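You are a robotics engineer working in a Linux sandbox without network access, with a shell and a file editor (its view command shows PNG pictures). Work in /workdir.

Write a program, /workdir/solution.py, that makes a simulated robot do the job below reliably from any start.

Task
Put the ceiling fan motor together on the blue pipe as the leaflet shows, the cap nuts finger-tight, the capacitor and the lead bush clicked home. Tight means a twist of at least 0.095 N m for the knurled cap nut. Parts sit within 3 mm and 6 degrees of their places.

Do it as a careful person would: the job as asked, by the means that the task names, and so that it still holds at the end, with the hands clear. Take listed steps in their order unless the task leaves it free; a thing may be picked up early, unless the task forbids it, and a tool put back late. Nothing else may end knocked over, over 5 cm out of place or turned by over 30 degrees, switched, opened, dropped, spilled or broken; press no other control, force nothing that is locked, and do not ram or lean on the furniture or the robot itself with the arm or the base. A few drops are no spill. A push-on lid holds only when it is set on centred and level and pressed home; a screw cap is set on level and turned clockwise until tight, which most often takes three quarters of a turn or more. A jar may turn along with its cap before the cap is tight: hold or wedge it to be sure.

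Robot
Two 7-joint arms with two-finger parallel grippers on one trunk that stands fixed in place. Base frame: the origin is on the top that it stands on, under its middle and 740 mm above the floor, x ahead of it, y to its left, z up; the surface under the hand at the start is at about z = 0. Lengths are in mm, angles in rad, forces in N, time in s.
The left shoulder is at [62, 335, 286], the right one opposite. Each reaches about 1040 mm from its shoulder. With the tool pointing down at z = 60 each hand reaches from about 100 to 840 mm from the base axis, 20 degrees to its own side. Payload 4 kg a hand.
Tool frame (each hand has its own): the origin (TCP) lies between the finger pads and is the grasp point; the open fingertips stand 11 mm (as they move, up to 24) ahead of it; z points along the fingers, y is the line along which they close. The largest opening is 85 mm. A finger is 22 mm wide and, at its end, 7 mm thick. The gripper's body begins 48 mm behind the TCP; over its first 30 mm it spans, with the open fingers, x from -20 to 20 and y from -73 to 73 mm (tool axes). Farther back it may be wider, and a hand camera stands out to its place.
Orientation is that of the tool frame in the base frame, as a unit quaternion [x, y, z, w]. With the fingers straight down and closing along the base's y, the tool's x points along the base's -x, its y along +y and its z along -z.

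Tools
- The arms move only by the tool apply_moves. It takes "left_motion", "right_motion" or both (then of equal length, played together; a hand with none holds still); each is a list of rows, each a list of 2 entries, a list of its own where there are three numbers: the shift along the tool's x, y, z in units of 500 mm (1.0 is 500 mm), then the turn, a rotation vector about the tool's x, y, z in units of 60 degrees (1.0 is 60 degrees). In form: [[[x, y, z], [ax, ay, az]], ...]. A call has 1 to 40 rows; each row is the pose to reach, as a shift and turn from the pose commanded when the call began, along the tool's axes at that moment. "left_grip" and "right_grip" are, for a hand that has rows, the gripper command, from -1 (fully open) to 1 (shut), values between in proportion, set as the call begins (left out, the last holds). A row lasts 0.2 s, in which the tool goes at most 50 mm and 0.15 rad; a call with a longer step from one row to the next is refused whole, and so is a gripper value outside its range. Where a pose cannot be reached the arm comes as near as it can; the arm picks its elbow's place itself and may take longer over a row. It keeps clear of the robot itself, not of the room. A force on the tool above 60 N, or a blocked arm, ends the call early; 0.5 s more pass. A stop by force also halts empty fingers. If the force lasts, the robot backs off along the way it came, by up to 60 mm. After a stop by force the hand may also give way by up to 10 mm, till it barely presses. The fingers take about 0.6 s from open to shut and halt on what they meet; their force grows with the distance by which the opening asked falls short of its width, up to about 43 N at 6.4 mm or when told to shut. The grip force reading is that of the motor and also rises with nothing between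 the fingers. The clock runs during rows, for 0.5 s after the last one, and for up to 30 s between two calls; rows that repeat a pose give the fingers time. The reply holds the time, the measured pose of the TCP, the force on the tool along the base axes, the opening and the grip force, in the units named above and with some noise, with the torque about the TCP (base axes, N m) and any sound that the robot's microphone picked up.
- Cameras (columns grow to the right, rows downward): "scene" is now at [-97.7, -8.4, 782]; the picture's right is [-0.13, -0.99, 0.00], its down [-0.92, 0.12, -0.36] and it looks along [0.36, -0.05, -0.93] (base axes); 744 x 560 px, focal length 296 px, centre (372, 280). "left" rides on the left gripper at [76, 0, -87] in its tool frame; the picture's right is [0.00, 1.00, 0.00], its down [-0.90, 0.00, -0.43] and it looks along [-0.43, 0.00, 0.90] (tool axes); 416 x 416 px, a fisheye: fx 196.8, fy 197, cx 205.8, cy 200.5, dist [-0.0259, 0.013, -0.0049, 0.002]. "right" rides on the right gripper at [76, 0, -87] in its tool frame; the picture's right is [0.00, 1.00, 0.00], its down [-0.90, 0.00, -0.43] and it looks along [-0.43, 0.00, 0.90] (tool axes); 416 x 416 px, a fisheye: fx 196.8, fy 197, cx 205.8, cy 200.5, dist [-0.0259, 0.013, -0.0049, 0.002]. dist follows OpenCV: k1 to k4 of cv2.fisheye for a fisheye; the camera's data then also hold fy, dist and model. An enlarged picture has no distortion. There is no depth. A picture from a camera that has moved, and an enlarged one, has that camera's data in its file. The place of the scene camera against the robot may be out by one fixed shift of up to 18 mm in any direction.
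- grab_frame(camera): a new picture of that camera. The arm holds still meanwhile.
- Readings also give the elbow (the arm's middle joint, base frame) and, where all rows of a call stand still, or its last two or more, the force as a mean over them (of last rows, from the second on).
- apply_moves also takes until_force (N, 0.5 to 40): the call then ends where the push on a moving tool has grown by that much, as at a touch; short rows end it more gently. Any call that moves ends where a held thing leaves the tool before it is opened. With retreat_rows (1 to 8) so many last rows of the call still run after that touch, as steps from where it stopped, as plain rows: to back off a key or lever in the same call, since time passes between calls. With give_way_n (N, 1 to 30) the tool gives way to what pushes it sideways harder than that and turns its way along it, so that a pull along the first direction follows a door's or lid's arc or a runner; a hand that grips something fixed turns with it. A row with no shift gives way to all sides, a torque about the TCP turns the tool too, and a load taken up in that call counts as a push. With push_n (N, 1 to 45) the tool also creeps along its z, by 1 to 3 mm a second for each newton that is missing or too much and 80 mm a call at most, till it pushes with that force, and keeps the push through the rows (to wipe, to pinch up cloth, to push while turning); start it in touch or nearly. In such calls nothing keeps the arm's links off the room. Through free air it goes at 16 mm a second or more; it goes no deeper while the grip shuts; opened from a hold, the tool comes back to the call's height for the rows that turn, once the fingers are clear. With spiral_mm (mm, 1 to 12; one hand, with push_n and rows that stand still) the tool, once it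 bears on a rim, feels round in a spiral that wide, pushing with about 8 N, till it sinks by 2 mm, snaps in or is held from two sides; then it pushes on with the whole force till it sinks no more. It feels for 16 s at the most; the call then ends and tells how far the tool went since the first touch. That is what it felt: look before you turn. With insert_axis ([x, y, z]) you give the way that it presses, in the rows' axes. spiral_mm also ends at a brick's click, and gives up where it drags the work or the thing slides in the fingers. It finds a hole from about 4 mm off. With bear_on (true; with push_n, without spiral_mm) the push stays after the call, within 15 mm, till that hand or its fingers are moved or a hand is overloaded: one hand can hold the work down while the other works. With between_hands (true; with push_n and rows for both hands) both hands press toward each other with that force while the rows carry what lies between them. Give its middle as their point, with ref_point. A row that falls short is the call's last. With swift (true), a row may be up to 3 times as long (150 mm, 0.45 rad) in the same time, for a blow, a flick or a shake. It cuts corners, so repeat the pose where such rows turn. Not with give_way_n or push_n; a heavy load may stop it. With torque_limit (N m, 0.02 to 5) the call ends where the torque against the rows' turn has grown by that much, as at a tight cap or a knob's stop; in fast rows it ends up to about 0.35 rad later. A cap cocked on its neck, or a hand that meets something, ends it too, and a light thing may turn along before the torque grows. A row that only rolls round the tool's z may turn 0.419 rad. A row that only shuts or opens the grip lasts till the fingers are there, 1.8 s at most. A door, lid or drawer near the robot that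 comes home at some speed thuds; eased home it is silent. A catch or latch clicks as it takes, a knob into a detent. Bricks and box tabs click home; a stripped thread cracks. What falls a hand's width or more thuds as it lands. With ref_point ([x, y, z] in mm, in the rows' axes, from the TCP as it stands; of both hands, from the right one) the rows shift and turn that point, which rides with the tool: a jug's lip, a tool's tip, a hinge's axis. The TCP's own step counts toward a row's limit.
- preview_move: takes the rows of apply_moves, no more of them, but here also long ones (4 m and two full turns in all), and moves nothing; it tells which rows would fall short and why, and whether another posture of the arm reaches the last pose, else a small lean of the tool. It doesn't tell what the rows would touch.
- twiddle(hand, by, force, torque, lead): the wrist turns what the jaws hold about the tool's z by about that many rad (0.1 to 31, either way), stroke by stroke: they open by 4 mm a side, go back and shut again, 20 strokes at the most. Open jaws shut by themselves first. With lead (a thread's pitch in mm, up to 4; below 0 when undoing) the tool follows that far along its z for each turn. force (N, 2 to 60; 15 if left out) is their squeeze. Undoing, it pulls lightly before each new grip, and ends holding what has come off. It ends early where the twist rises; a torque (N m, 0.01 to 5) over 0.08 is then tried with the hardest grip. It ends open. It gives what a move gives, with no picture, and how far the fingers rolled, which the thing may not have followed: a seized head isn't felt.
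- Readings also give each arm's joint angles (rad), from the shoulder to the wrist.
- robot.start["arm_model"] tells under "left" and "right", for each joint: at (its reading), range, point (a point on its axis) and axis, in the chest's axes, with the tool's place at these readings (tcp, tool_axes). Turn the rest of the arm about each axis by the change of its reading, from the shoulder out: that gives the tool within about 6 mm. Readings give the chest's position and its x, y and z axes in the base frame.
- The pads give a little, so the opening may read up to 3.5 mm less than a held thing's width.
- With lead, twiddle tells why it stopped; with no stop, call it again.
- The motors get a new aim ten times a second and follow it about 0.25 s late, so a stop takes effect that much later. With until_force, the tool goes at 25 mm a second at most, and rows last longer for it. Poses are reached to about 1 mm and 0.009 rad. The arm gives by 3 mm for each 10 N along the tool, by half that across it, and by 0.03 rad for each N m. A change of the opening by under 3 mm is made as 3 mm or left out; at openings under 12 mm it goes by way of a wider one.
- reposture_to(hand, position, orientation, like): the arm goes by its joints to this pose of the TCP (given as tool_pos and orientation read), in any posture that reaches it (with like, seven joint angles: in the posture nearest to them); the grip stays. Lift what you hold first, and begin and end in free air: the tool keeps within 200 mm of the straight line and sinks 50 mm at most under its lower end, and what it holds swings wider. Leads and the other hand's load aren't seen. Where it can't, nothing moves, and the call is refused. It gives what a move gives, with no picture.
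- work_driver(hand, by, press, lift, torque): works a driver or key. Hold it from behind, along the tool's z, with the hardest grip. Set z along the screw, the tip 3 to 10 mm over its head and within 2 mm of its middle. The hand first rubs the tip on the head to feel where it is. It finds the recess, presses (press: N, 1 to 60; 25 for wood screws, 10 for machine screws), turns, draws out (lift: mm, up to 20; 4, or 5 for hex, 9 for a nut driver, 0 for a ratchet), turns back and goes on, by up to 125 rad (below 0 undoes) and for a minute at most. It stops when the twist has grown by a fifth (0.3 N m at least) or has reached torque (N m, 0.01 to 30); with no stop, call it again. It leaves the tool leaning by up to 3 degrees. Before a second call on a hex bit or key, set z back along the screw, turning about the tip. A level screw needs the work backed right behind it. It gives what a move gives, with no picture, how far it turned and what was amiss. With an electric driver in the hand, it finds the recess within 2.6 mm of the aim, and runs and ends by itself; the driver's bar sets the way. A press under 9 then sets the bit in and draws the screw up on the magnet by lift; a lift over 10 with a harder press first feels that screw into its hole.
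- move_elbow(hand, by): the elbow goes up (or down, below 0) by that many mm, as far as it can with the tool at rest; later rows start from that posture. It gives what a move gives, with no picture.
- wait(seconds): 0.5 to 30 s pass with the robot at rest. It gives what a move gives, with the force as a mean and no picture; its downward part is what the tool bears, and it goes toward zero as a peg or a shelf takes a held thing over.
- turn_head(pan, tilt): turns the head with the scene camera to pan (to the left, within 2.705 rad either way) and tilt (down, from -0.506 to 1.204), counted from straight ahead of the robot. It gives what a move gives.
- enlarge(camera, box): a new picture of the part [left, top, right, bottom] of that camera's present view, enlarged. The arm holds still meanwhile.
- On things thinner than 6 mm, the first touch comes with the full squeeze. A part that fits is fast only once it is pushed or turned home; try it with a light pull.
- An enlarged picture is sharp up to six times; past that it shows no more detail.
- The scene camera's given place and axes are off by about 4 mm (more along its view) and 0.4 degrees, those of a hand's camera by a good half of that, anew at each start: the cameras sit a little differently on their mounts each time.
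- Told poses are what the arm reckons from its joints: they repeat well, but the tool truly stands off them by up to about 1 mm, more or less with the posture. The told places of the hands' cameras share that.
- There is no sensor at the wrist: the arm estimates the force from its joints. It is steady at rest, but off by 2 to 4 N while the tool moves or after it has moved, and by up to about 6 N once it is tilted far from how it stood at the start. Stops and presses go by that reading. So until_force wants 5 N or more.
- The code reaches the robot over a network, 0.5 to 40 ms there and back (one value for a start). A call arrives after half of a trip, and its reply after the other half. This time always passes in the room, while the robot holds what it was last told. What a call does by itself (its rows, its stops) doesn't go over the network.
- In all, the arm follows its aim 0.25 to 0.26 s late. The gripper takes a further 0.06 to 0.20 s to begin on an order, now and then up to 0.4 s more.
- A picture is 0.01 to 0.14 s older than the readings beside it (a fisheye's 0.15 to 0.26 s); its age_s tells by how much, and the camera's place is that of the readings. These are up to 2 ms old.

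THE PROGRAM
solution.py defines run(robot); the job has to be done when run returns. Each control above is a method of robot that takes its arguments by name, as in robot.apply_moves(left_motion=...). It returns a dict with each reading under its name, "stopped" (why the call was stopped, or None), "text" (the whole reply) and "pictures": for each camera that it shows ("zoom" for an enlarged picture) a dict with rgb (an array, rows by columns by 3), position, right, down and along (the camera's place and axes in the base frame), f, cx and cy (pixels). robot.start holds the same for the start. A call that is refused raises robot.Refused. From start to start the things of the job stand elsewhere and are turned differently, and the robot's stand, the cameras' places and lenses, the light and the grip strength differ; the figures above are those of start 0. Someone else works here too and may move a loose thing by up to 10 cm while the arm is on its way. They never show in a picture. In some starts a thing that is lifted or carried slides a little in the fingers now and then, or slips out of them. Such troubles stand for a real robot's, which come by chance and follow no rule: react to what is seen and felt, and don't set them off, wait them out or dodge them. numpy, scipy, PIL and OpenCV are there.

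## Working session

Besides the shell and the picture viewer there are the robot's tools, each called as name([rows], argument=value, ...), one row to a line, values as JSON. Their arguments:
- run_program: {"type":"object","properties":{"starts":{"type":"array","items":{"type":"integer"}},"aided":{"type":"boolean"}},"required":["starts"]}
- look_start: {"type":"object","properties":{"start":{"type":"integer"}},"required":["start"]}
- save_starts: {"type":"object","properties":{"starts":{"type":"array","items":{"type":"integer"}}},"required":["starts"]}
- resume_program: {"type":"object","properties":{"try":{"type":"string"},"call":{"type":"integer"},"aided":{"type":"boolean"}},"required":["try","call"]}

Start 0 reads:
time: 0.0
left_tool_pos: [538.9, 71.0, 343.3]
left_orientation: [-0.001, 1.0, 0.0, 0.0]
left_ft_force: [0.0, 0.0, 0.0]
left_ft_torque: [0.0, 0.0, 0.0]
left_finger_gap: 85.2
left_gripper_force: 0.0
left_joint angles: [0.314, 0.613, -0.401, 0.93, 0.227, 1.635, 2.508]
left_elbow: [290.1, 262.2, 631.1]
right_tool_pos: [312.2, -210.4, 397.3]
right_orientation: [0.0, 1.0, 0.0, 0.0]
right_ft_force: [0.0, 0.0, 0.0]
right_ft_torque: [0.0, 0.0, 0.0]
right_finger_gap: 85.2
right_gripper_force: 0.1
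right_joint angles: [1.457, -0.173, 0.845, 1.67, 0.129, 1.587, 2.522]
right_elbow: [60.1, -398.0, 700.9]
chest position: [-0.0, -0.1, 285.9]
chest axes: [[1.0, 0.0004, 0.0], [-0.0004, 1.0, 0.0], [0.0, 0.0, 1.0]]
head pan, tilt: [-0.134, 1.201]
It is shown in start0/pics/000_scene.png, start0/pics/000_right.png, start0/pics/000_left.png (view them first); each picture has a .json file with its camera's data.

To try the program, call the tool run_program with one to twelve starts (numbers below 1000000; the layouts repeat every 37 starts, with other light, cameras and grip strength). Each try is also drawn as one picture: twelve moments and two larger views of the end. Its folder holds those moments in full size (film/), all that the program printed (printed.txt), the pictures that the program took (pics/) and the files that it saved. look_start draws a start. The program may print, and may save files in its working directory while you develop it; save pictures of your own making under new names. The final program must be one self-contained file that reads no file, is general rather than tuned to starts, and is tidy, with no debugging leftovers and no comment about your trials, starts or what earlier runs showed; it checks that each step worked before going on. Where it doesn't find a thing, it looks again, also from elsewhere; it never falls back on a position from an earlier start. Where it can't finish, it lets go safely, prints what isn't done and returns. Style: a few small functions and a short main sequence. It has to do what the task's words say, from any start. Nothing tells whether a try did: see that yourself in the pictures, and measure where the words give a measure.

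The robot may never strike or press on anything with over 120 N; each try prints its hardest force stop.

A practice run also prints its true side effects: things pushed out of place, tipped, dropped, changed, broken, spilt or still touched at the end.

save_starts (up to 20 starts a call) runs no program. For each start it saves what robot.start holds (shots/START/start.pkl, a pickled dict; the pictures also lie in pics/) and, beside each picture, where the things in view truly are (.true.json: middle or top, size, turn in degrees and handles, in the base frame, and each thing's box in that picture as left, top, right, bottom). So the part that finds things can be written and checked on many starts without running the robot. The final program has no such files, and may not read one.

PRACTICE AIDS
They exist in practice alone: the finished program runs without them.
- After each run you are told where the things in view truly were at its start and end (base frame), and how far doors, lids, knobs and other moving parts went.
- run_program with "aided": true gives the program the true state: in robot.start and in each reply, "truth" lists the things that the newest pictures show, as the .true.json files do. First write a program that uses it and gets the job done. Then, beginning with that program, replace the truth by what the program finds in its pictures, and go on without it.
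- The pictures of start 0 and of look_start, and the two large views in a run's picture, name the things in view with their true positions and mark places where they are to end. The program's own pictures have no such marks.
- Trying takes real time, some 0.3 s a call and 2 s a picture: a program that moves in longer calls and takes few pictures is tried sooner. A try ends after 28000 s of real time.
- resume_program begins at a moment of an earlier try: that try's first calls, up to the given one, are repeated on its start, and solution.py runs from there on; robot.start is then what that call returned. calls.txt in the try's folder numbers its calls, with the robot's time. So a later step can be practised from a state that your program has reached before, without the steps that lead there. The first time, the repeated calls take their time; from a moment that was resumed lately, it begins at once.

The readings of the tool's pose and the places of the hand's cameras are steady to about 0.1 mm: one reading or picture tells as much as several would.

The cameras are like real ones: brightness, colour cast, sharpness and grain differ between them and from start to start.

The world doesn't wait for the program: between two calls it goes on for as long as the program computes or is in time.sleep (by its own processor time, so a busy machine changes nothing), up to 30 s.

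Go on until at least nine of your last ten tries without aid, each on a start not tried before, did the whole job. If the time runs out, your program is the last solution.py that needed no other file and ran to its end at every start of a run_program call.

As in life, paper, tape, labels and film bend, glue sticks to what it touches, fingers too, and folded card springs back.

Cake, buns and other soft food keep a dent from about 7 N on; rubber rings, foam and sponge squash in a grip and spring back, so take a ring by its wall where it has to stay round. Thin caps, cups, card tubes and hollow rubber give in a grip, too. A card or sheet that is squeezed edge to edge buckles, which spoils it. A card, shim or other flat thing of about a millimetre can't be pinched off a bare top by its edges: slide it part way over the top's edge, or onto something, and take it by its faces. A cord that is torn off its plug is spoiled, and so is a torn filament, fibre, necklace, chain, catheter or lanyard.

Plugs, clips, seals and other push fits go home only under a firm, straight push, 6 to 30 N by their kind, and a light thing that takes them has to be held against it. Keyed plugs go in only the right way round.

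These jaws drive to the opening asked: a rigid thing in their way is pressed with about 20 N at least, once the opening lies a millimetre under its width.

```bash
cd /workdir; ls -laR . | head -100; nproc; free -g; python3 -c "import cv2, numpy, scipy; print(cv2.__version__, numpy.__version__, scipy.__version__)"
```

```text
.:
total 16
drwxr-xr-x  4 agent agent 4096 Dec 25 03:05 .
drwxr-xr-x 22 root  root  4096 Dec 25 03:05 ..
drwxr-xr-x  2 agent agent 4096 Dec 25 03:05 pics
drwxr-xr-x  3 agent agent 4096 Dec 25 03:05 start0

./pics:
total 8
drwxr-xr-x 2 agent agent 4096 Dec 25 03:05 .
drwxr-xr-x 4 agent agent 4096 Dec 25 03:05 ..

./start0:
total 12
drwxr-xr-x 3 agent agent 4096 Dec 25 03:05 .
drwxr-xr-x 4 agent agent 4096 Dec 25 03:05 ..
drwxr-xr-x 2 agent agent 4096 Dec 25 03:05 pics

./start0/pics:
total 1116
drwxr-xr-x 2 agent agent   4096 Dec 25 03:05 .
drwxr-xr-x 3 agent agent   4096 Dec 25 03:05 ..
-rw-r--r-- 1 agent agent    266 Jan  1  1970 000_left.json
-rw-r--r-- 1 agent agent 261624 Jan  1  1970 000_left.png
-rw-r--r-- 1 agent agent    265 Jan  1  1970 000_right.json
-rw-r--r-- 1 agent agent 243383 Jan  1  1970 000_right.png
-rw-r--r-- 1 agent agent    194 Jan  1  1970 000_scene.json
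-rw-r--r-- 1 agent agent 611155 Jan  1  1970 000_scene.png
2
               total        used        free      shared  buff/cache   available
Mem:               3           0           3           0           0           3
Swap:              0           0           0
4.12.0 2.3.5 1.16.1
```

View /workdir/start0/pics/000_scene.png

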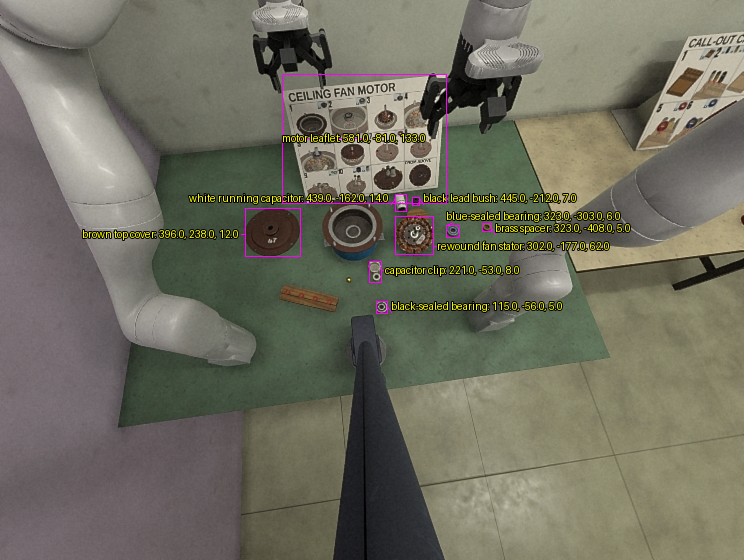

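View /workdir/start0/pics/000_left.png

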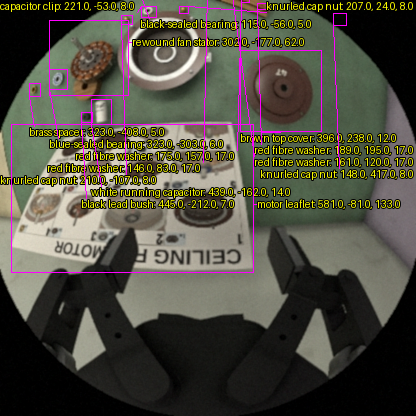

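View /workdir/start0/pics/000_right.png

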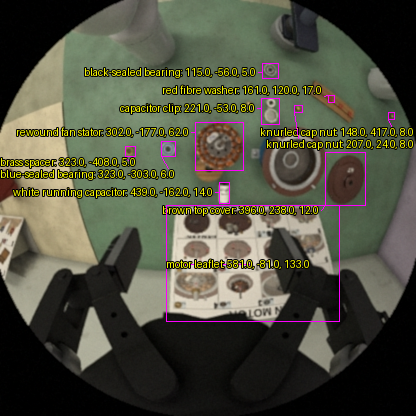

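save_starts(starts=[0,1,2,3,4,5,6,7,8,9,10,11,12,13,14,15,16,17,18,19])

```text
shots/0: start.pkl, pics/000_scene.true.json, pics/000_right.true.json, pics/000_left.true.json
shots/1: start.pkl, pics/000_scene.true.json, pics/000_right.true.json, pics/000_left.true.json
shots/2: start.pkl, pics/000_scene.true.json, pics/000_right.true.json, pics/000_left.true.json
shots/3: start.pkl, pics/000_scene.true.json, pics/000_right.true.json, pics/000_left.true.json
shots/4: start.pkl, pics/000_scene.true.json, pics/000_right.true.json, pics/000_left.true.json
shots/5: start.pkl, pics/000_scene.true.json, pics/000_right.true.json, pics/000_left.true.json
shots/6: start.pkl, pics/000_scene.true.json, pics/000_right.true.json, pics/000_left.true.json
shots/7: start.pkl, pics/000_scene.true.json, pics/000_right.true.json, pics/000_left.true.json
shots/8: start.pkl, pics/000_scene.true.json, pics/000_right.true.json, pics/000_left.true.json
shots/9: start.pkl, pics/000_scene.true.json, pics/000_right.true.json, pics/000_left.true.json
shots/10: start.pkl, pics/000_scene.true.json, pics/000_right.true.json, pics/000_left.true.json
shots/11: start.pkl, pics/000_scene.true.json, pics/000_right.true.json, pics/000_left.true.json
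shots/12: start.pkl, pics/000_scene.true.json, pics/000_right.true.json, pics/000_left.true.json
shots/13: start.pkl, pics/000_scene.true.json, pics/000_right.true.json, pics/000_left.true.json
shots/14: start.pkl, pics/000_scene.true.json, pics/000_right.true.json, pics/000_left.true.json
shots/15: start.pkl, pics/000_scene.true.json, pics/000_right.true.json, pics/000_left.true.json
shots/16: start.pkl, pics/000_scene.true.json, pics/000_right.true.json, pics/000_left.true.json
shots/17: start.pkl, pics/000_scene.true.json, pics/000_right.true.json, pics/000_left.true.json
shots/18: start.pkl, pics/000_scene.true.json, pics/000_right.true.json, pics/000_left.true.json
shots/19: start.pkl, pics/000_scene.true.json, pics/000_right.true.json, pics/000_left.true.json
```

```bash
cd /workdir; cat start0/pics/*.json; ls shots shots/0 shots/0/pics; cat shots/0/pics/*scene*.true.json
```

```text
{"position": [462.8, 70.7, 429.6], "right": [-0.0013, 1.0, 0.0012], "down": [0.9034, 0.0006, 0.4287], "along": [0.4287, 0.0017, -0.9034], "f": 196.8, "cx": 205.8, "cy": 200.5, "fy": 197.0, "dist": [-0.0259, 0.013, -0.0049, 0.002], "model": "fisheye", "age_s": 0.201}{"position": [235.7, -210.3, 484.0], "right": [0.0, 1.0, 0.0005], "down": [0.9034, -0.0002, 0.4289], "along": [0.4289, 0.0005, -0.9034], "f": 196.8, "cx": 205.8, "cy": 200.5, "fy": 197.0, "dist": [-0.0259, 0.013, -0.0049, 0.002], "model": "fisheye", "age_s": 0.177}{"position": [-97.7, -8.4, 782.0], "right": [-0.1332, -0.9911, 0.0], "down": [-0.9237, 0.1241, -0.3624], "along": [0.3591, -0.0483, -0.932], "f": 296.3, "cx": 372.0, "cy": 280.0, "age_s": 0.093}shots:
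0
1
10
11
12
13
14
15
16
17
18
19
2
3
4
5
6
7
8
9

shots/0:
pics
start.pkl

shots/0/pics:
000_left.json
000_left.png
000_left.true.json
000_right.json
000_right.png
000_right.true.json
000_scene.json
000_scene.png
000_scene.true.json
{"time_s": 0.0, "things": [{"name": "black-sealed bearing", "centre": [115.0, -56.0, 5.0], "size": [32.0, 32.0, 10.0], "yaw": -91.0, "tilt": 0, "foot_top_z": [0.0, 10.0], "box": [376, 301, 387, 313]}, {"name": "rewound fan stator", "centre": [302.0, -177.0, 62.0], "size": [110.0, 110.0, 118.0], "yaw": -136.0, "tilt": 19, "foot_top_z": [-19.0, 142.0], "box": [395, 216, 433, 254]}, {"name": "brass spacer", "centre": [323.0, -408.0, 5.0], "size": [22.0, 22.0, 9.0], "yaw": 39.0, "tilt": 0, "foot_top_z": [0.0, 9.0], "box": [482, 223, 491, 231]}, {"name": "blue-sealed bearing", "centre": [323.0, -303.0, 6.0], "size": [35.0, 35.0, 11.0], "yaw": 82.0, "tilt": 0, "foot_top_z": [0.0, 11.0], "box": [446, 225, 459, 237]}, {"name": "brown top cover", "centre": [396.0, 238.0, 12.0], "size": [166.0, 166.0, 24.0], "yaw": -87.0, "tilt": 0, "foot_top_z": [0.0, 24.0], "box": [245, 208, 300, 256]}, {"name": "red fibre washer", "centre": [189.0, 195.0, 17.0], "size": [14.0, 14.0, 3.0], "yaw": -111.0, "tilt": 0, "foot_top_z": [15.0, 18.0]}, {"name": "red fibre washer", "centre": [175.0, 157.0, 17.0], "size": [14.0, 14.0, 3.0], "yaw": -111.0, "tilt": 0, "foot_top_z": [15.0, 18.0]}, {"name": "red fibre washer", "centre": [161.0, 120.0, 17.0], "size": [14.0, 14.0, 3.0], "yaw": -111.0, "tilt": 0, "foot_top_z": [15.0, 18.0]}, {"name": "red fibre washer", "centre": [146.0, 83.0, 17.0], "size": [14.0, 14.0, 3.0], "yaw": -111.0, "tilt": 0, "foot_top_z": [15.0, 18.0]}, {"name": "capacitor clip", "centre": [221.0, -53.0, 8.0], "size": [59.0, 32.0, 16.0], "yaw": 3.0, "tilt":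 0, "foot_top_z": [0.0, 16.0], "box": [369, 261, 381, 282]}, {"name": "knurled cap nut", "centre": [148.0, 417.0, 8.0], "size": [14.0, 14.0, 15.0], "yaw": -70.0, "tilt": 0, "foot_top_z": [0.0, 15.0]}, {"name": "knurled cap nut", "centre": [207.0, 24.0, 8.0], "size": [14.0, 14.0, 15.0], "yaw": 130.0, "tilt": 0, "foot_top_z": [0.0, 15.0]}, {"name": "knurled cap nut", "centre": [210.0, -107.0, 8.0], "size": [14.0, 14.0, 15.0], "yaw": 166.0, "tilt": 0, "foot_top_z": [0.0, 15.0]}, {"name": "white running capacitor", "centre": [439.0, -162.0, 14.0], "size": [27.0, 27.0, 48.0], "yaw": 95.0, "tilt": 90, "foot_top_z": [0.0, 27.0], "box": [395, 194, 406, 211]}, {"name": "black lead bush", "centre": [445.0, -212.0, 7.0], "size": [20.0, 20.0, 14.0], "yaw": -7.0, "tilt": 0, "foot_top_z": [0.0, 14.0], "box": [412, 197, 419, 205]}, {"name": "motor leaflet", "centre": [581.0, -81.0, 133.0], "size": [420.0, 193.0, 265.0], "yaw": -89.0, "tilt": 0, "foot_top_z": [0.0, 265.0], "box": [282, 74, 446, 203]}]}
```

```bash
cd /workdir; cat > /tmp/a.py <<'E'
import pickle, json
d=pickle.load(open('shots/0/start.pkl','rb'))
for k,v in d.items():
    if k=='pictures':
        for c,p in v.items(): print(c,{a:(b.shape if hasattr(b,'shape') else b) for a,b in p.items()})
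    else: print(k,repr(v))
E
python3 /tmp/a.py
cat > solution.py <<'E'
import numpy as np
from PIL import Image
def run(robot):
    r=robot.enlarge(camera='scene', box=[280,70,450,205])
    print(r['text'])
    for b in [[284,98,366,150],[364,88,446,140],[290,135,368,180],[364,125,446,170],[295,165,370,205],[364,155,446,200],[315,195,395,275],[385,190,465,270],[235,195,315,275],[270,255,400,320]]:
        r=robot.enlarge(camera='scene', box=b)
        print({k:(v.shape if hasattr(v,'shape') else v) for k,v in r['pictures']['zoom'].items()})
E
```

```text
stopped None
text 'time: 0.0\nleft_tool_pos: [538.9, 71.0, 343.3]\nleft_orientation: [-0.001, 1.0, 0.0, 0.0]\nleft_ft_force: [0.0, 0.0, 0.0]\nleft_ft_torque: [0.0, 0.0, 0.0]\nleft_finger_gap: 85.2\nleft_gripper_force: 0.0\nleft_joint angles: [0.314, 0.613, -0.401, 0.93, 0.227, 1.635, 2.508]\nleft_elbow: [290.1, 262.2, 631.1]\nright_tool_pos: [312.2, -210.4, 397.3]\nright_orientation: [0.0, 1.0, 0.0, 0.0]\nright_ft_force: [0.0, 0.0, 0.0]\nright_ft_torque: [0.0, 0.0, 0.0]\nright_finger_gap: 85.2\nright_gripper_force: 0.1\nright_joint angles: [1.457, -0.173, 0.845, 1.67, 0.129, 1.587, 2.522]\nright_elbow: [60.1, -398.0, 700.9]\nchest position: [-0.0, -0.1, 285.9]\nchest axes: [[1.0, 0.0004, 0.0], [-0.0004, 1.0, 0.0], [0.0, 0.0, 1.0]]\nhead pan, tilt: [-0.134, 1.201]'
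time 0.0
left_tool_pos [538.9, 71.0, 343.3]
left_orientation [-0.001, 1.0, 0.0, 0.0]
left_ft_force [0.0, 0.0, 0.0]
left_ft_torque [0.0, 0.0, 0.0]
left_finger_gap 85.2
left_gripper_force 0.0
left_joint angles [0.314, 0.613, -0.401, 0.93, 0.227, 1.635, 2.508]
left_elbow [290.1, 262.2, 631.1]
right_tool_pos [312.2, -210.4, 397.3]
right_orientation [0.0, 1.0, 0.0, 0.0]
right_ft_force [0.0, 0.0, 0.0]
right_ft_torque [0.0, 0.0, 0.0]
right_finger_gap 85.2
right_gripper_force 0.1
right_joint angles [1.457, -0.173, 0.845, 1.67, 0.129, 1.587, 2.522]
right_elbow [60.1, -398.0, 700.9]
chest position [-0.0, -0.1, 285.9]
chest axes [[1.0, 0.0004, 0.0], [-0.0004, 1.0, 0.0], [0.0, 0.0, 1.0]]
head pan, tilt [-0.134, 1.201]
scene {'position': (3,), 'right': (3,), 'down': (3,), 'along': (3,), 'f': 296.3, 'cx': 372.0, 'cy': 280.0, 'age_s': 0.093, 'rgb': (560, 744, 3)}
right {'position': (3,), 'right': (3,), 'down': (3,), 'along': (3,), 'f': 196.8, 'cx': 205.8, 'cy': 200.5, 'fy': 197.0, 'dist': (4,), 'model': 'fisheye', 'age_s': 0.177, 'rgb': (416, 416, 3)}
left {'position': (3,), 'right': (3,), 'down': (3,), 'along': (3,), 'f': 196.8, 'cx': 205.8, 'cy': 200.5, 'fy': 197.0, 'dist': (4,), 'model': 'fisheye', 'age_s': 0.201, 'rgb': (416, 416, 3)}
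arm_model {'left': {'at': [0.31398, 0.61331, -0.40108, 0.93061, 0.22724, 1.63502, 2.50734], 'range': [[-3.05433, 3.05433], [-2.19911, 2.19911], [-3.05433, 3.05433], [0.03491, 2.53073], [-3.05433, 3.05433], [-2.04204, 2.04204], [-3.05433, 3.05433]], 'point': [[60.0, 330.0, -128.3], [61.7, 335.1, 0.0], [178.8, 303.8, 172.1], [290.2, 261.4, 345.5], [454.2, 133.4, 360.2], [539.3, 70.7, 366.9], [539.1, 70.6, 199.5]], 'axis': [[0.0, 0.0, -1.0], [0.3089, 0.9511, 0.0], [0.5475, -0.1778, 0.8177], [0.588, 0.777, -0.2247], [0.8046, -0.5905, 0.0635], [0.5916, 0.8062, 0.0001], [-0.0005, 0.0005, -1.0]], 'slides': [False, False, False, False, False, False, False], 'tcp': [539.0, 70.7, 57.4], 'tool_axes': [[-1.0, -0.0011, 0.0005], [-0.0011, 1.0, 0.0005], [-0.0005, 0.0005, -1.0]]}, 'right': {'at': [1.45822, -0.17349, 0.84491, 1.67011, 0.12898, 1.58738, 2.52252], 'range': [[-3.05433, 3.05433], [-2.19911, 2.19911], [-3.05433, 3.05433], [0.03491, 2.53073], [-3.05433, 3.05433], [-2.04204, 2.04204], [-3.05433, 3.05433]], 'point': [[60.0, -330.0, -128.3], [65.3, -330.6, 0.0], [67.6, -367.4, 207.3], [59.8, -398.4, 415.3], [225.9, -272.4, 419.5], [312.1, -210.8, 421.3], [311.9, -210.6, 253.8]], 'axis': [[0.0, 0.0, 1.0], [-0.9937, 0.1124, 0.0], [0.0194, 0.1716, -0.985], [-0.5769, 0.8066, 0.1291], [-0.8145, -0.5799, -0.0164], [-0.58, 0.8146, 0.0006], [0.0005, -0.0003, 1.0]], 'slides': [False, False, False, False, False, False, False], 'tcp': [311.9, -210.5, 111.8], 'tool_axes': [[-1.0, 0.0003, 0.0005], [0.0003, 1.0, 0.0003], [-0.0005, 0.0003, -1.0]]}}
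```

run_program(starts=[0])

```text
start 0: the program ran to its end; ended at 0 s after 11 calls; force stops 0; side effects: none; picture: runs/002_start0/film.png
truly, at the start (base frame, mm): black-sealed bearing middle [115.0, -56.0, 5.0], turned -91.0 degrees; rewound fan stator middle [302.0, -177.0, 62.0], turned -136.0 degrees; brass spacer middle [323.0, -408.0, 5.0], turned 39.0 degrees; blue-sealed bearing middle [323.0, -303.0, 6.0], turned 82.0 degrees; brown top cover middle [396.0, 238.0, 12.0], turned -87.0 degrees; red fibre washer middle [189.0, 195.0, 17.0], turned -111.0 degrees; red fibre washer middle [175.0, 157.0, 17.0], turned -111.0 degrees; red fibre washer middle [161.0, 120.0, 17.0], turned -111.0 degrees; red fibre washer middle [146.0, 83.0, 17.0], turned -111.0 degrees; capacitor clip middle [221.0, -53.0, 8.0], turned 3.0 degrees; knurled cap nut middle [148.0, 417.0, 8.0], turned -70.0 degrees; knurled cap nut middle [207.0, 24.0, 8.0], turned 130.0 degrees; knurled cap nut middle [210.0, -107.0, 8.0], turned 166.0 degrees; white running capacitor middle [439.0, -162.0, 14.0], turned 95.0 degrees; black lead bush middle [445.0, -212.0, 7.0], turned -7.0 degrees; motor leaflet middle [581.0, -81.0, 133.0], turned -89.0 degrees
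truly, at the end (base frame, mm): black-sealed bearing middle [115.0, -56.0, 5.0], turned -91.0 degrees; rewound fan stator middle [302.0, -177.0, 62.0], turned -136.0 degrees; brass spacer middle [323.0, -408.0, 5.0], turned 39.0 degrees; blue-sealed bearing middle [323.0, -303.0, 6.0], turned 82.0 degrees; brown top cover middle [396.0, 238.0, 12.0], turned -87.0 degrees; red fibre washer middle [189.0, 195.0, 17.0], turned -111.0 degrees; red fibre washer middle [175.0, 157.0, 17.0], turned -111.0 degrees; red fibre washer middle [161.0, 120.0, 17.0], turned -111.0 degrees; red fibre washer middle [146.0, 83.0, 17.0], turned -111.0 degrees; capacitor clip middle [221.0, -53.0, 8.0], turned 3.0 degrees; knurled cap nut middle [148.0, 417.0, 8.0], turned -70.0 degrees; knurled cap nut middle [207.0, 24.0, 8.0], turned 130.0 degrees; knurled cap nut middle [210.0, -107.0, 8.0], turned 166.0 degrees; white running capacitor middle [439.0, -162.0, 14.0], turned 95.0 degrees; black lead bush middle [445.0, -212.0, 7.0], turned -7.0 degrees; motor leaflet middle [581.0, -81.0, 133.0], turned -89.0 degrees
4.15 times; it has an f, cx and cy of its own
{'position': (3,), 'right': (3,), 'down': (3,), 'along': (3,), 'f': 2688.6, 'cx': 798.4, 'cy': 1695.4, 'age_s': 0.066, 'rgb': (560, 744, 3)}
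{'position': (3,), 'right': (3,), 'down': (3,), 'along': (3,), 'f': 2688.6, 'cx': 72.6, 'cy': 1786.1, 'age_s': 0.086, 'rgb': (560, 744, 3)}
{'position': (3,), 'right': (3,), 'down': (3,), 'along': (3,), 'f': 2826.4, 'cx': 782.2, 'cy': 1448.5, 'age_s': 0.096, 'rgb': (560, 744, 3)}
{'position': (3,), 'right': (3,), 'down': (3,), 'along': (3,), 'f': 2688.6, 'cx': 72.6, 'cy': 1482.2, 'age_s': 0.083, 'rgb': (560, 744, 3)}
{'position': (3,), 'right': (3,), 'down': (3,), 'along': (3,), 'f': 2939.5, 'cx': 763.8, 'cy': 1222.4, 'age_s': 0.093, 'rgb': (560, 744, 3)}
{'position': (3,), 'right': (3,), 'down': (3,), 'along': (3,), 'f': 2688.6, 'cx': 72.6, 'cy': 1210.0, 'age_s': 0.079, 'rgb': (560, 744, 3)}
{'position': (3,), 'right': (3,), 'down': (3,), 'along': (3,), 'f': 2074.2, 'cx': 491.0, 'cy': 595.0, 'age_s': 0.089, 'rgb': (560, 744, 3)}
{'position': (3,), 'right': (3,), 'down': (3,), 'along': (3,), 'f': 2074.2, 'cx': 1.0, 'cy': 630.0, 'age_s': 0.076, 'rgb': (560, 744, 3)}
{'position': (3,), 'right': (3,), 'down': (3,), 'along': (3,), 'f': 2074.2, 'cx': 1051.0, 'cy': 595.0, 'age_s': 0.086, 'rgb': (560, 744, 3)}
{'position': (3,), 'right': (3,), 'down': (3,), 'along': (3,), 'f': 1695.9, 'cx': 583.8, 'cy': 237.1, 'age_s': 0.073, 'rgb': (560, 744, 3)}
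```

```bash
cd /workdir; ls -R runs/002_start0 | head -60; cat runs/002_start0/calls.txt; head -c 1500 runs/002_start0/printed.txt
```

```text
runs/002_start0:
calls.txt
film
film.png
pics
printed.txt
solution.py

runs/002_start0/film:
00_0s.png
01_0s.png
02_0s.png
03_0s.png
04_0s.png
05_0s.png
06_0s.png
07_0s.png
08_0s.png
09_0s.png
10_0s.png
11_0s.png

runs/002_start0/pics:
000_left.json
000_left.png
000_right.json
000_right.png
000_scene.json
000_scene.png
001_zoom.json
001_zoom.png
002_zoom.json
002_zoom.png
003_zoom.json
003_zoom.png
004_zoom.json
004_zoom.png
005_zoom.json
005_zoom.png
006_zoom.json
006_zoom.png
007_zoom.json
007_zoom.png
008_zoom.json
008_zoom.png
009_zoom.json
009_zoom.png
010_zoom.json
010_zoom.png
011_zoom.json
011_zoom.png
1 0.0 s enlarge
2 0.0 s enlarge
3 0.1 s enlarge
4 0.1 s enlarge
5 0.1 s enlarge
6 0.1 s enlarge
7 0.1 s enlarge
8 0.1 s enlarge
9 0.1 s enlarge
10 0.2 s enlarge
11 0.2 s enlarge
4.15 times; it has an f, cx and cy of its own
{'position': (3,), 'right': (3,), 'down': (3,), 'along': (3,), 'f': 2688.6, 'cx': 798.4, 'cy': 1695.4, 'age_s': 0.066, 'rgb': (560, 744, 3)}
{'position': (3,), 'right': (3,), 'down': (3,), 'along': (3,), 'f': 2688.6, 'cx': 72.6, 'cy': 1786.1, 'age_s': 0.086, 'rgb': (560, 744, 3)}
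{'position': (3,), 'right': (3,), 'down': (3,), 'along': (3,), 'f': 2826.4, 'cx': 782.2, 'cy': 1448.5, 'age_s': 0.096, 'rgb': (560, 744, 3)}
{'position': (3,), 'right': (3,), 'down': (3,), 'along': (3,), 'f': 2688.6, 'cx': 72.6, 'cy': 1482.2, 'age_s': 0.083, 'rgb': (560, 744, 3)}
{'position': (3,), 'right': (3,), 'down': (3,), 'along': (3,), 'f': 2939.5, 'cx': 763.8, 'cy': 1222.4, 'age_s': 0.093, 'rgb': (560, 744, 3)}
{'position': (3,), 'right': (3,), 'down': (3,), 'along': (3,), 'f': 2688.6, 'cx': 72.6, 'cy': 1210.0, 'age_s': 0.079, 'rgb': (560, 744, 3)}
{'position': (3,), 'right': (3,), 'down': (3,), 'along': (3,), 'f': 2074.2, 'cx': 491.0, 'cy': 595.0, 'age_s': 0.089, 'rgb': (560, 744, 3)}
{'position': (3,), 'right': (3,), 'down': (3,), 'along': (3,), 'f': 2074.2, 'cx': 1.0, 'cy': 630.0, 'age_s': 0.076, 'rgb': (560, 744, 3)}
{'position': (3,), 'right': (3,), 'down': (3,), 'along': (3,), 'f': 2074.2, 'cx': 1051.0, 'cy': 595.0, 'age_s': 0.086, 'rgb': (560, 744, 3)}
{'position': (3,), 'right': (3,), 'down': (3,), 'along': (3,), 'f': 1695.9, 'cx': 583.8, 'cy': 237.1, 'age_s': 0.073, 'rgb': (560, 744, 3)}
```

View /workdir/runs/002_start0/pics/001_zoom.png

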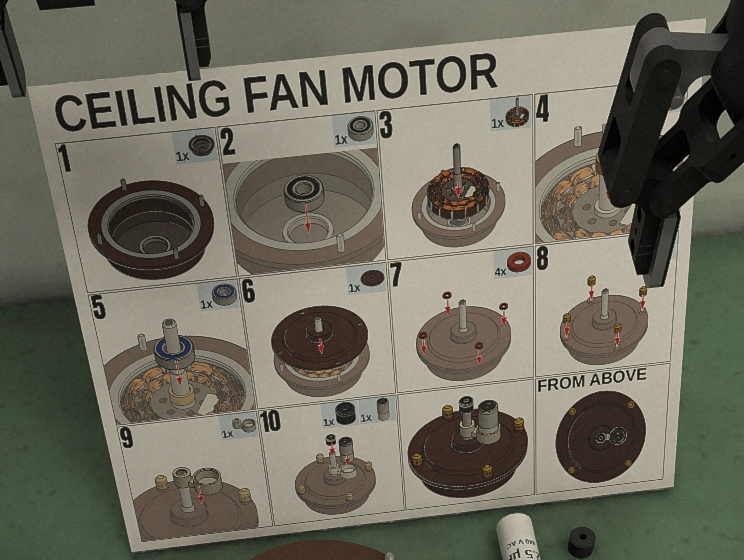

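View /workdir/runs/002_start0/pics/002_zoom.png

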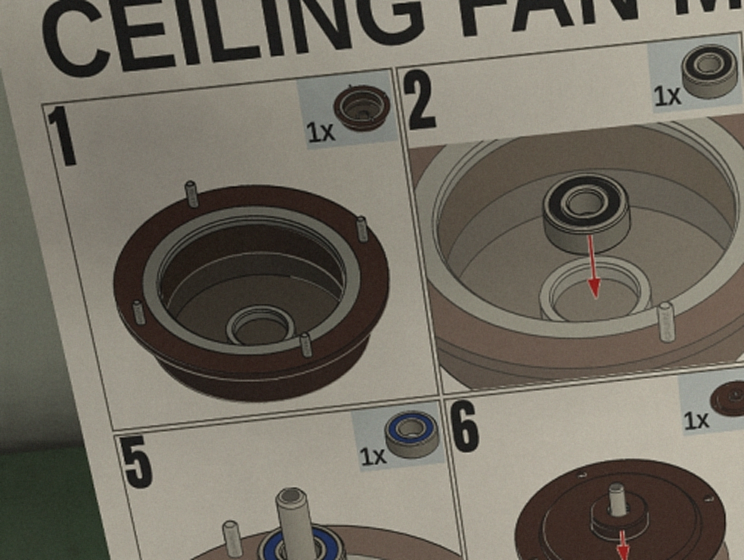

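View /workdir/runs/002_start0/pics/008_zoom.png

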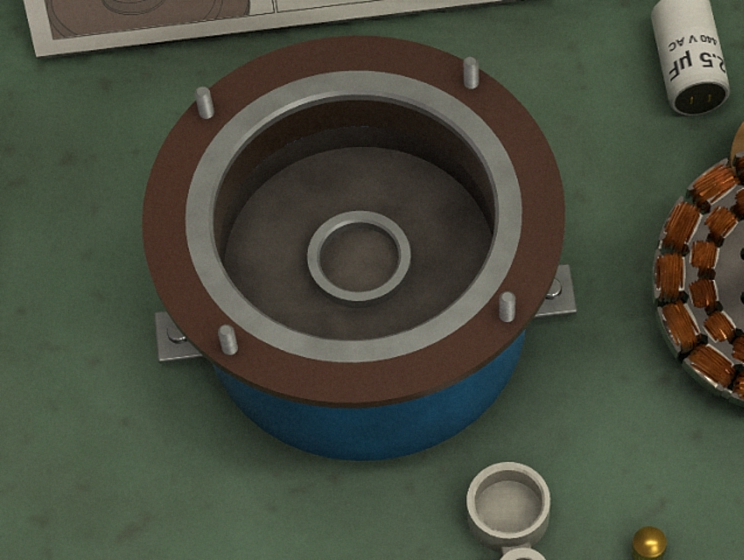

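View /workdir/runs/002_start0/pics/009_zoom.png

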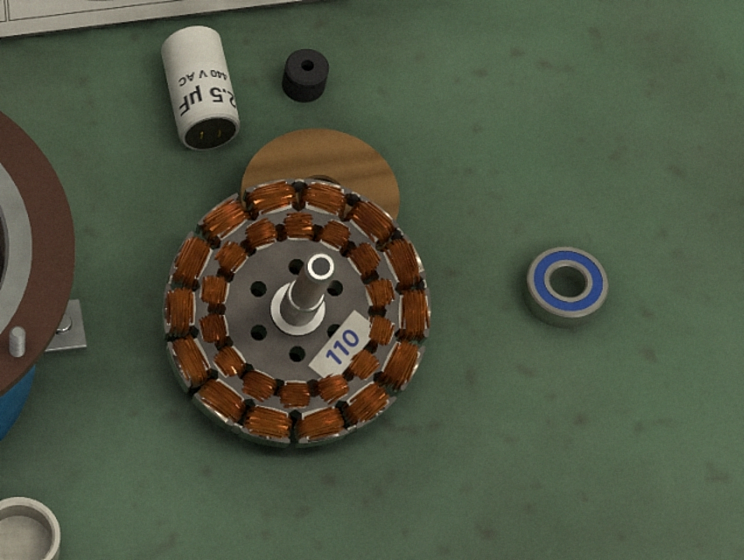

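View /workdir/runs/002_start0/film.png

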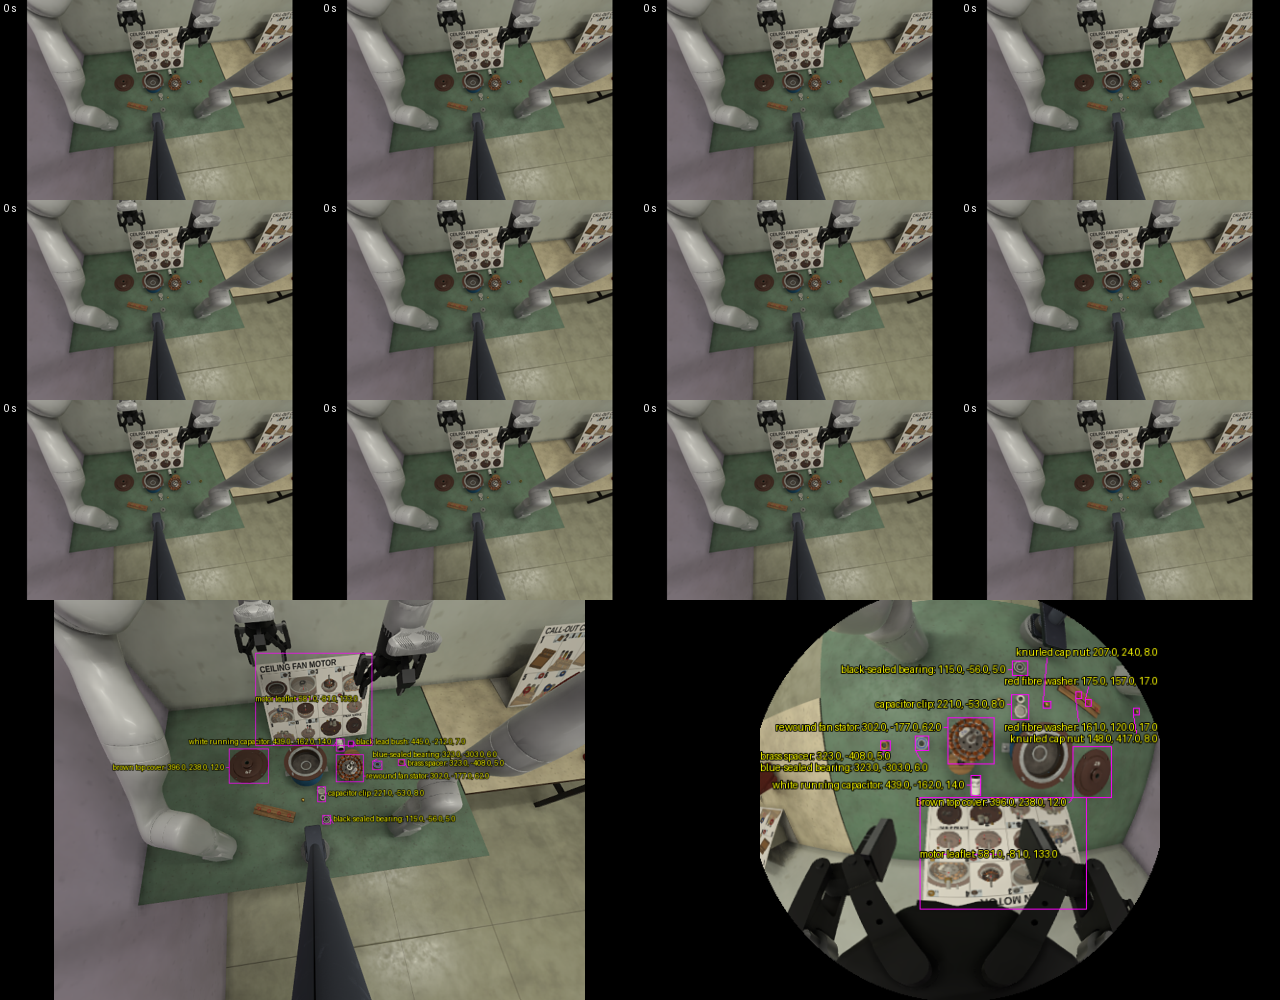

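```bash
cd /workdir; cat > /tmp/a.py <<'E'
import json,glob,pickle
for s in range(20):
    th={}
    for c in ['scene','left','right']:
        for t in json.load(open(f'shots/{s}/pics/000_{c}.true.json'))['things']:
            th[(t['name'],tuple(t['centre']))]=t
    d=pickle.load(open(f'shots/{s}/start.pkl','rb'))
    print('==',s,d['left_tool_pos'],d['right_tool_pos'],d['head pan, tilt'],d['chest position'], d['pictures']['scene']['f'])
    print('; '.join(f"{t['name'].split()[-1] if 'bearing' not in t['name'] else t['name'][:5]} {[int(v) for v in t['centre']]}"+(f" t{t['tilt']}" if t['tilt'] else '')+(f" y{int(t['yaw'])}" if 'leaf' in t['name'] else '') for k,t in sorted(th.items())))
E
python3 /tmp/a.py
python3 - <<'E'
from PIL import Image
for k in range(2):
    im=Image.new('RGB',(1488,1120))
    for i in range(4):
        im.paste(Image.open(f'/workdir/shots/{1+k*4+i}/pics/000_scene.png'),((i%2)*744,(i//2)*560))
    im.save(f'/tmp/m{k}.png')
E
```

```text
== 0 [538.9, 71.0, 343.3] [312.2, -210.4, 397.3] [-0.134, 1.201] [-0.0, -0.1, 285.9] 296.3
bush [445, -212, 7]; black [115, -56, 5]; blue- [323, -303, 6]; spacer [323, -408, 5]; cover [396, 238, 12]; clip [221, -53, 8]; nut [148, 417, 8]; nut [207, 24, 8]; nut [210, -107, 8]; leaflet [581, -81, 133] y-89; washer [146, 83, 17]; washer [161, 120, 17]; washer [175, 157, 17]; washer [189, 195, 17]; stator [302, -177, 62] t19; capacitor [439, -162, 14] t90
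== 1 [488.8, 237.7, 319.1] [421.5, -185.2, 381.1] [0.199, 1.035] [-0.0, 0.2, 285.7] 380.8
bush [502, -31, 7]; black [523, -357, 5]; blue- [274, 98, 6]; spacer [196, -40, 5]; cover [443, 362, 12]; clip [153, -120, 8]; nut [199, 133, 8]; nut [224, 34, 8]; nut [242, 432, 8]; nut [350, -4, 8]; washer [300, 386, 17]; washer [301, 346, 17]; washer [302, 266, 17]; washer [302, 306, 17]; stator [364, -159, 59] t15; capacitor [526, -98, 14] t90
== 2 [450.4, 436.9, 330.8] [375.5, 11.5, 351.7] [0.253, 1.038] [0.1, -0.0, 285.9] 324.0
bush [508, 189, 7]; black [235, 165, 5]; blue- [514, 8, 6]; cover [470, 454, 12]; clip [185, 32, 8]; nut [287, 287, 8]; nut [309, 243, 8]; nut [386, 283, 8]; washer [338, 376, 17]; washer [338, 416, 17]; washer [339, 456, 17]; washer [339, 496, 17]; stator [357, -85, 63] t22; housing [385, 145, 68]; rest [338, 436, 8]; capacitor [199, -60, 14] t90
== 3 [402.4, 223.3, 325.1] [424.5, -177.2, 346.1] [-0.037, 1.075] [0.2, -0.2, 285.6] 325.5
bush [205, -85, 7]; black [436, -275, 5]; blue- [238, 76, 6]; spacer [531, -316, 5]; cover [448, 196, 12]; clip [330, -146, 8]; nut [132, 275, 8]; nut [273, -31, 8]; nut [300, 100, 8]; nut [456, 340, 8]; washer [228, 292, 17]; washer [243, 254, 17]; washer [258, 217, 17]; washer [273, 180, 17]; stator [230, -294, 59]; capacitor [391, -363, 14] t90
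== 4 [346.6, 146.4, 398.1] [333.0, -176.0, 393.0] [0.182, 1.072] [0.2, -0.0, 285.8] 302.4
bush [520, 73, 7]; black [234, -118, 5]; blue- [552, -274, 6]; spacer [422, -230, 5]; cover [444, 270, 12]; clip [224, -229, 8]; nut [148, -39, 8]; nut [191, 224, 8]; nut [244, 392, 8]; stator [194, 88, 59]; rest [425, -155, 13]; housing [385, 45, 68]; rest [252, 282, 8]; capacitor [523, 3, 14] t90
== 5 [449.9, 436.8, 356.7] [371.8, -56.2, 326.1] [0.354, 1.105] [-0.0, -0.1, 285.8] 280.3
bush [166, -150, 7]; blue- [410, 55, 6]; spacer [454, -107, 5]; cover [391, 358, 12]; clip [366, -170, 8]; nut [51, 213, 8]; nut [199, 246, 8]; nut [243, 43, 8]; nut [349, 486, 8]; washer [220, 435, 17]; washer [226, 395, 17]; washer [232, 356, 17]; washer [239, 316, 17]; stator [248, -60, 59]; rest [355, -81, 13]; capacitor [117, 45, 14] t90
== 6 [457.3, 50.9, 366.6] [443.5, -401.9, 309.4] [-0.12, 1.115] [0.1, 0.1, 285.8] 279.6
bush [180, -122, 7]; black [190, -225, 5]; blue- [90, -39, 6]; spacer [213, -462, 5]; cover [484, 265, 12]; clip [420, -361, 8]; nut [220, -56, 8]; nut [225, 230, 8]; nut [243, -99, 8]; nut [280, -175, 8]; washer [157, 61, 17]; washer [167, 99, 17]; washer [177, 138, 17]; washer [186, 177, 17]; stator [192, -329, 59]; capacitor [473, -133, 14] t90
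== 7 [332.6, 175.5, 392.6] [480.1, -254.2, 339.7] [-0.093, 1.18] [0.1, -0.1, 285.8] 374.9
bush [71, 196, 7]; black [499, -5, 5]; blue- [436, -371, 6]; spacer [430, -234, 5]; cover [470, 342, 12]; clip [600, -222, 8]; nut [159, 353, 8]; nut [261, -36, 8]; nut [285, 79, 8]; nut [310, 198, 8]; washer [253, 293, 17]; washer [264, 332, 17]; washer [274, 371, 17]; washer [284, 409, 17]; stator [300, -204, 59]; capacitor [522, -193, 14] t90
== 8 [358.1, 114.6, 365.0] [370.4, -272.3, 372.8] [0.154, 1.068] [0.0, -0.1, 285.8] 341.2
bush [302, -299, 7]; black [246, -275, 5]; blue- [247, 17, 6]; cover [421, 328, 12]; clip [468, -332, 8]; nut [162, 46, 8]; nut [440, 465, 8]; leaflet [625, 167, 133] y-90; washer [228, 191, 17]; washer [228, 231, 17]; washer [228, 271, 17]; washer [228, 311, 17]; stator [250, -110, 59]; rest [375, -105, 13]; housing [335, 95, 68]; capacitor [394, -244, 14] t90
== 9 [319.7, 198.7, 383.2] [372.0, -52.2, 321.9] [0.028, 1.14] [0.3, 0.0, 285.8] 358.4
bush [326, 4, 7]; black [531, 94, 5]; blue- [336, -197, 6]; cover [442, 387, 12]; clip [205, -74, 8]; nut [194, 247, 8]; nut [240, 442, 8]; nut [247, 120, 8]; washer [275, 362, 17]; washer [286, 323, 17]; washer [297, 285, 17]; washer [307, 246, 17]; stator [484, -75, 64] t23; rest [423, -92, 13]; housing [385, 95, 68]; capacitor [124, -23, 14] t90
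== 10 [353.5, 127.3, 387.6] [352.1, -132.5, 389.2] [0.187, 1.061] [0.1, 0.0, 285.9] 359.5
bush [141, -112, 7]; black [120, 2, 5]; spacer [450, -42, 5]; cover [506, 428, 12]; clip [559, -275, 8]; nut [274, 114, 8]; nut [280, 33, 8]; nut [316, 348, 8]; leaflet [664, 96, 133] y-92; stator [311, -213, 59]; rest [371, -129, 13]; housing [385, 95, 68]; rest [320, 236, 8]; capacitor [507, -171, 14] t90
== 11 [367.2, 81.3, 383.6] [394.0, -237.4, 378.6] [-0.194, 1.201] [-0.1, 0.0, 285.8] 343.7
bush [350, -276, 7]; black [221, 141, 5]; blue- [528, -367, 6]; spacer [485, -65, 5]; cover [463, 241, 12]; clip [288, -130, 8]; nut [131, 237, 8]; nut [181, 226, 8]; nut [241, -13, 8]; washer [288, 126, 17]; washer [303, 205, 17]; stator [198, -249, 59]; rest [425, -205, 13]; housing [385, -5, 68]; rest [300, 185, 8]; capacitor [430, -446, 14] t90
== 12 [342.6, 156.0, 363.5] [423.3, -178.7, 326.1] [0.134, 1.066] [0.1, 0.0, 285.9] 334.7
bush [221, -27, 7]; black [377, -234, 5]; blue- [501, -158, 6]; spacer [428, -268, 5]; cover [463, 288, 12]; clip [321, -94, 8]; nut [298, 430, 8]; nut [345, 377, 8]; washer [194, 364, 17]; washer [206, 326, 17]; washer [219, 288, 17]; washer [231, 249, 17]; stator [202, 124, 59] t6; rest [425, -105, 13]; housing [385, 95, 68]; capacitor [644, -190, 14] t90
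== 13 [414.2, 199.5, 349.5] [490.0, -233.8, 318.2] [0.391, 1.201] [0.1, -0.1, 285.7] 304.2
bush [51, -249, 7]; black [227, -29, 5]; blue- [156, 18, 6]; spacer [356, -182, 5]; cover [342, 289, 12]; clip [474, -242, 8]; nut [-50, 382, 8]; nut [112, 390, 8]; nut [183, 87, 8]; nut [333, 455, 8]; washer [172, 407, 17]; washer [179, 368, 17]; washer [187, 328, 17]; washer [194, 289, 17]; stator [186, -146, 59]; capacitor [248, -270, 14] t90
== 14 [370.8, 272.8, 384.5] [447.0, -110.8, 295.2] [0.166, 1.1] [-0.1, -0.1, 285.7] 333.6
bush [204, 65, 7]; black [373, -35, 5]; blue- [205, 9, 6]; spacer [201, -350, 5]; cover [402, 318, 12]; clip [130, -227, 8]; nut [154, 182, 8]; nut [279, -7, 8]; nut [349, 482, 8]; nut [437, 94, 8]; washer [260, 270, 17]; washer [260, 310, 17]; washer [260, 350, 17]; washer [260, 390, 17]; stator [173, -86, 59]; capacitor [457, -119, 14] t90
== 15 [420.6, 186.1, 347.7] [436.5, -146.3, 356.7] [0.143, 1.063] [0.1, 0.0, 285.9] 314.9
bush [196, 76, 7]; black [388, 138, 5]; blue- [244, -74, 6]; spacer [526, -257, 5]; cover [395, 265, 12]; clip [521, -360, 8]; nut [197, 39, 8]; nut [264, 451, 8]; nut [502, 246, 8]; washer [199, 193, 17]; washer [208, 232, 17]; washer [217, 271, 17]; washer [225, 310, 17]; stator [387, -129, 60] t17; housing [335, 45, 68]; capacitor [326, -307, 14] t90
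== 16 [425.6, 174.1, 378.1] [424.9, -175.4, 339.8] [0.063, 0.998] [0.0, 0.0, 285.8] 320.6
bush [512, 143, 7]; black [282, -161, 5]; blue- [417, -55, 6]; spacer [475, 8, 5]; cover [774, -103, 12]; clip [561, -154, 8]; leaflet [545, -329, 133] y180; stator [288, 145, 59]; rest [345, -75, 13]; housing [545, -35, 68]; capacitor [144, -64, 14] t90
== 17 [427.9, 167.4, 342.4] [430.3, -161.6, 309.3] [0.15, 1.103] [0.1, -0.0, 285.7] 304.3
bush [359, -188, 7]; black [226, 173, 5]; blue- [488, -157, 6]; spacer [447, 13, 5]; cover [413, 298, 12]; clip [342, -293, 8]; nut [98, 515, 8]; nut [150, 105, 8]; nut [185, 444, 8]; nut [199, 531, 8]; washer [231, 368, 17]; washer [238, 328, 17]; washer [245, 289, 17]; washer [251, 249, 17]; stator [149, -159, 59]; capacitor [277, -131, 14] t90
== 18 [435.4, 145.6, 319.4] [474.3, -265.7, 313.1] [-0.033, 1.1] [0.2, 0.2, 285.7] 288.7
bush [519, 100, 7]; black [394, -361, 5]; blue- [495, -131, 6]; spacer [280, -15, 5]; cover [440, 299, 12]; clip [402, -273, 8]; nut [202, 218, 8]; nut [210, 91, 8]; nut [254, 58, 8]; nut [350, 437, 8]; washer [227, 277, 17]; washer [235, 316, 17]; washer [242, 356, 17]; washer [250, 395, 17]; stator [303, -295, 59]; capacitor [145, -31, 14] t90
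== 19 [452.1, 302.5, 349.8] [352.8, -131.9, 372.9] [-0.106, 1.068] [0.2, 0.1, 285.8] 310.1
bush [491, 16, 7]; black [194, -110, 5]; blue- [163, 8, 6]; spacer [520, -273, 5]; cover [446, 191, 12]; clip [273, -84, 8]; nut [302, 368, 8]; nut [315, 337, 8]; nut [334, 265, 8]; washer [286, 200, 17]; washer [297, 161, 17]; washer [307, 122, 17]; washer [318, 84, 17]; stator [421, -232, 60] t16; housing [385, -5, 68]; capacitor [529, -119, 14] t90
```

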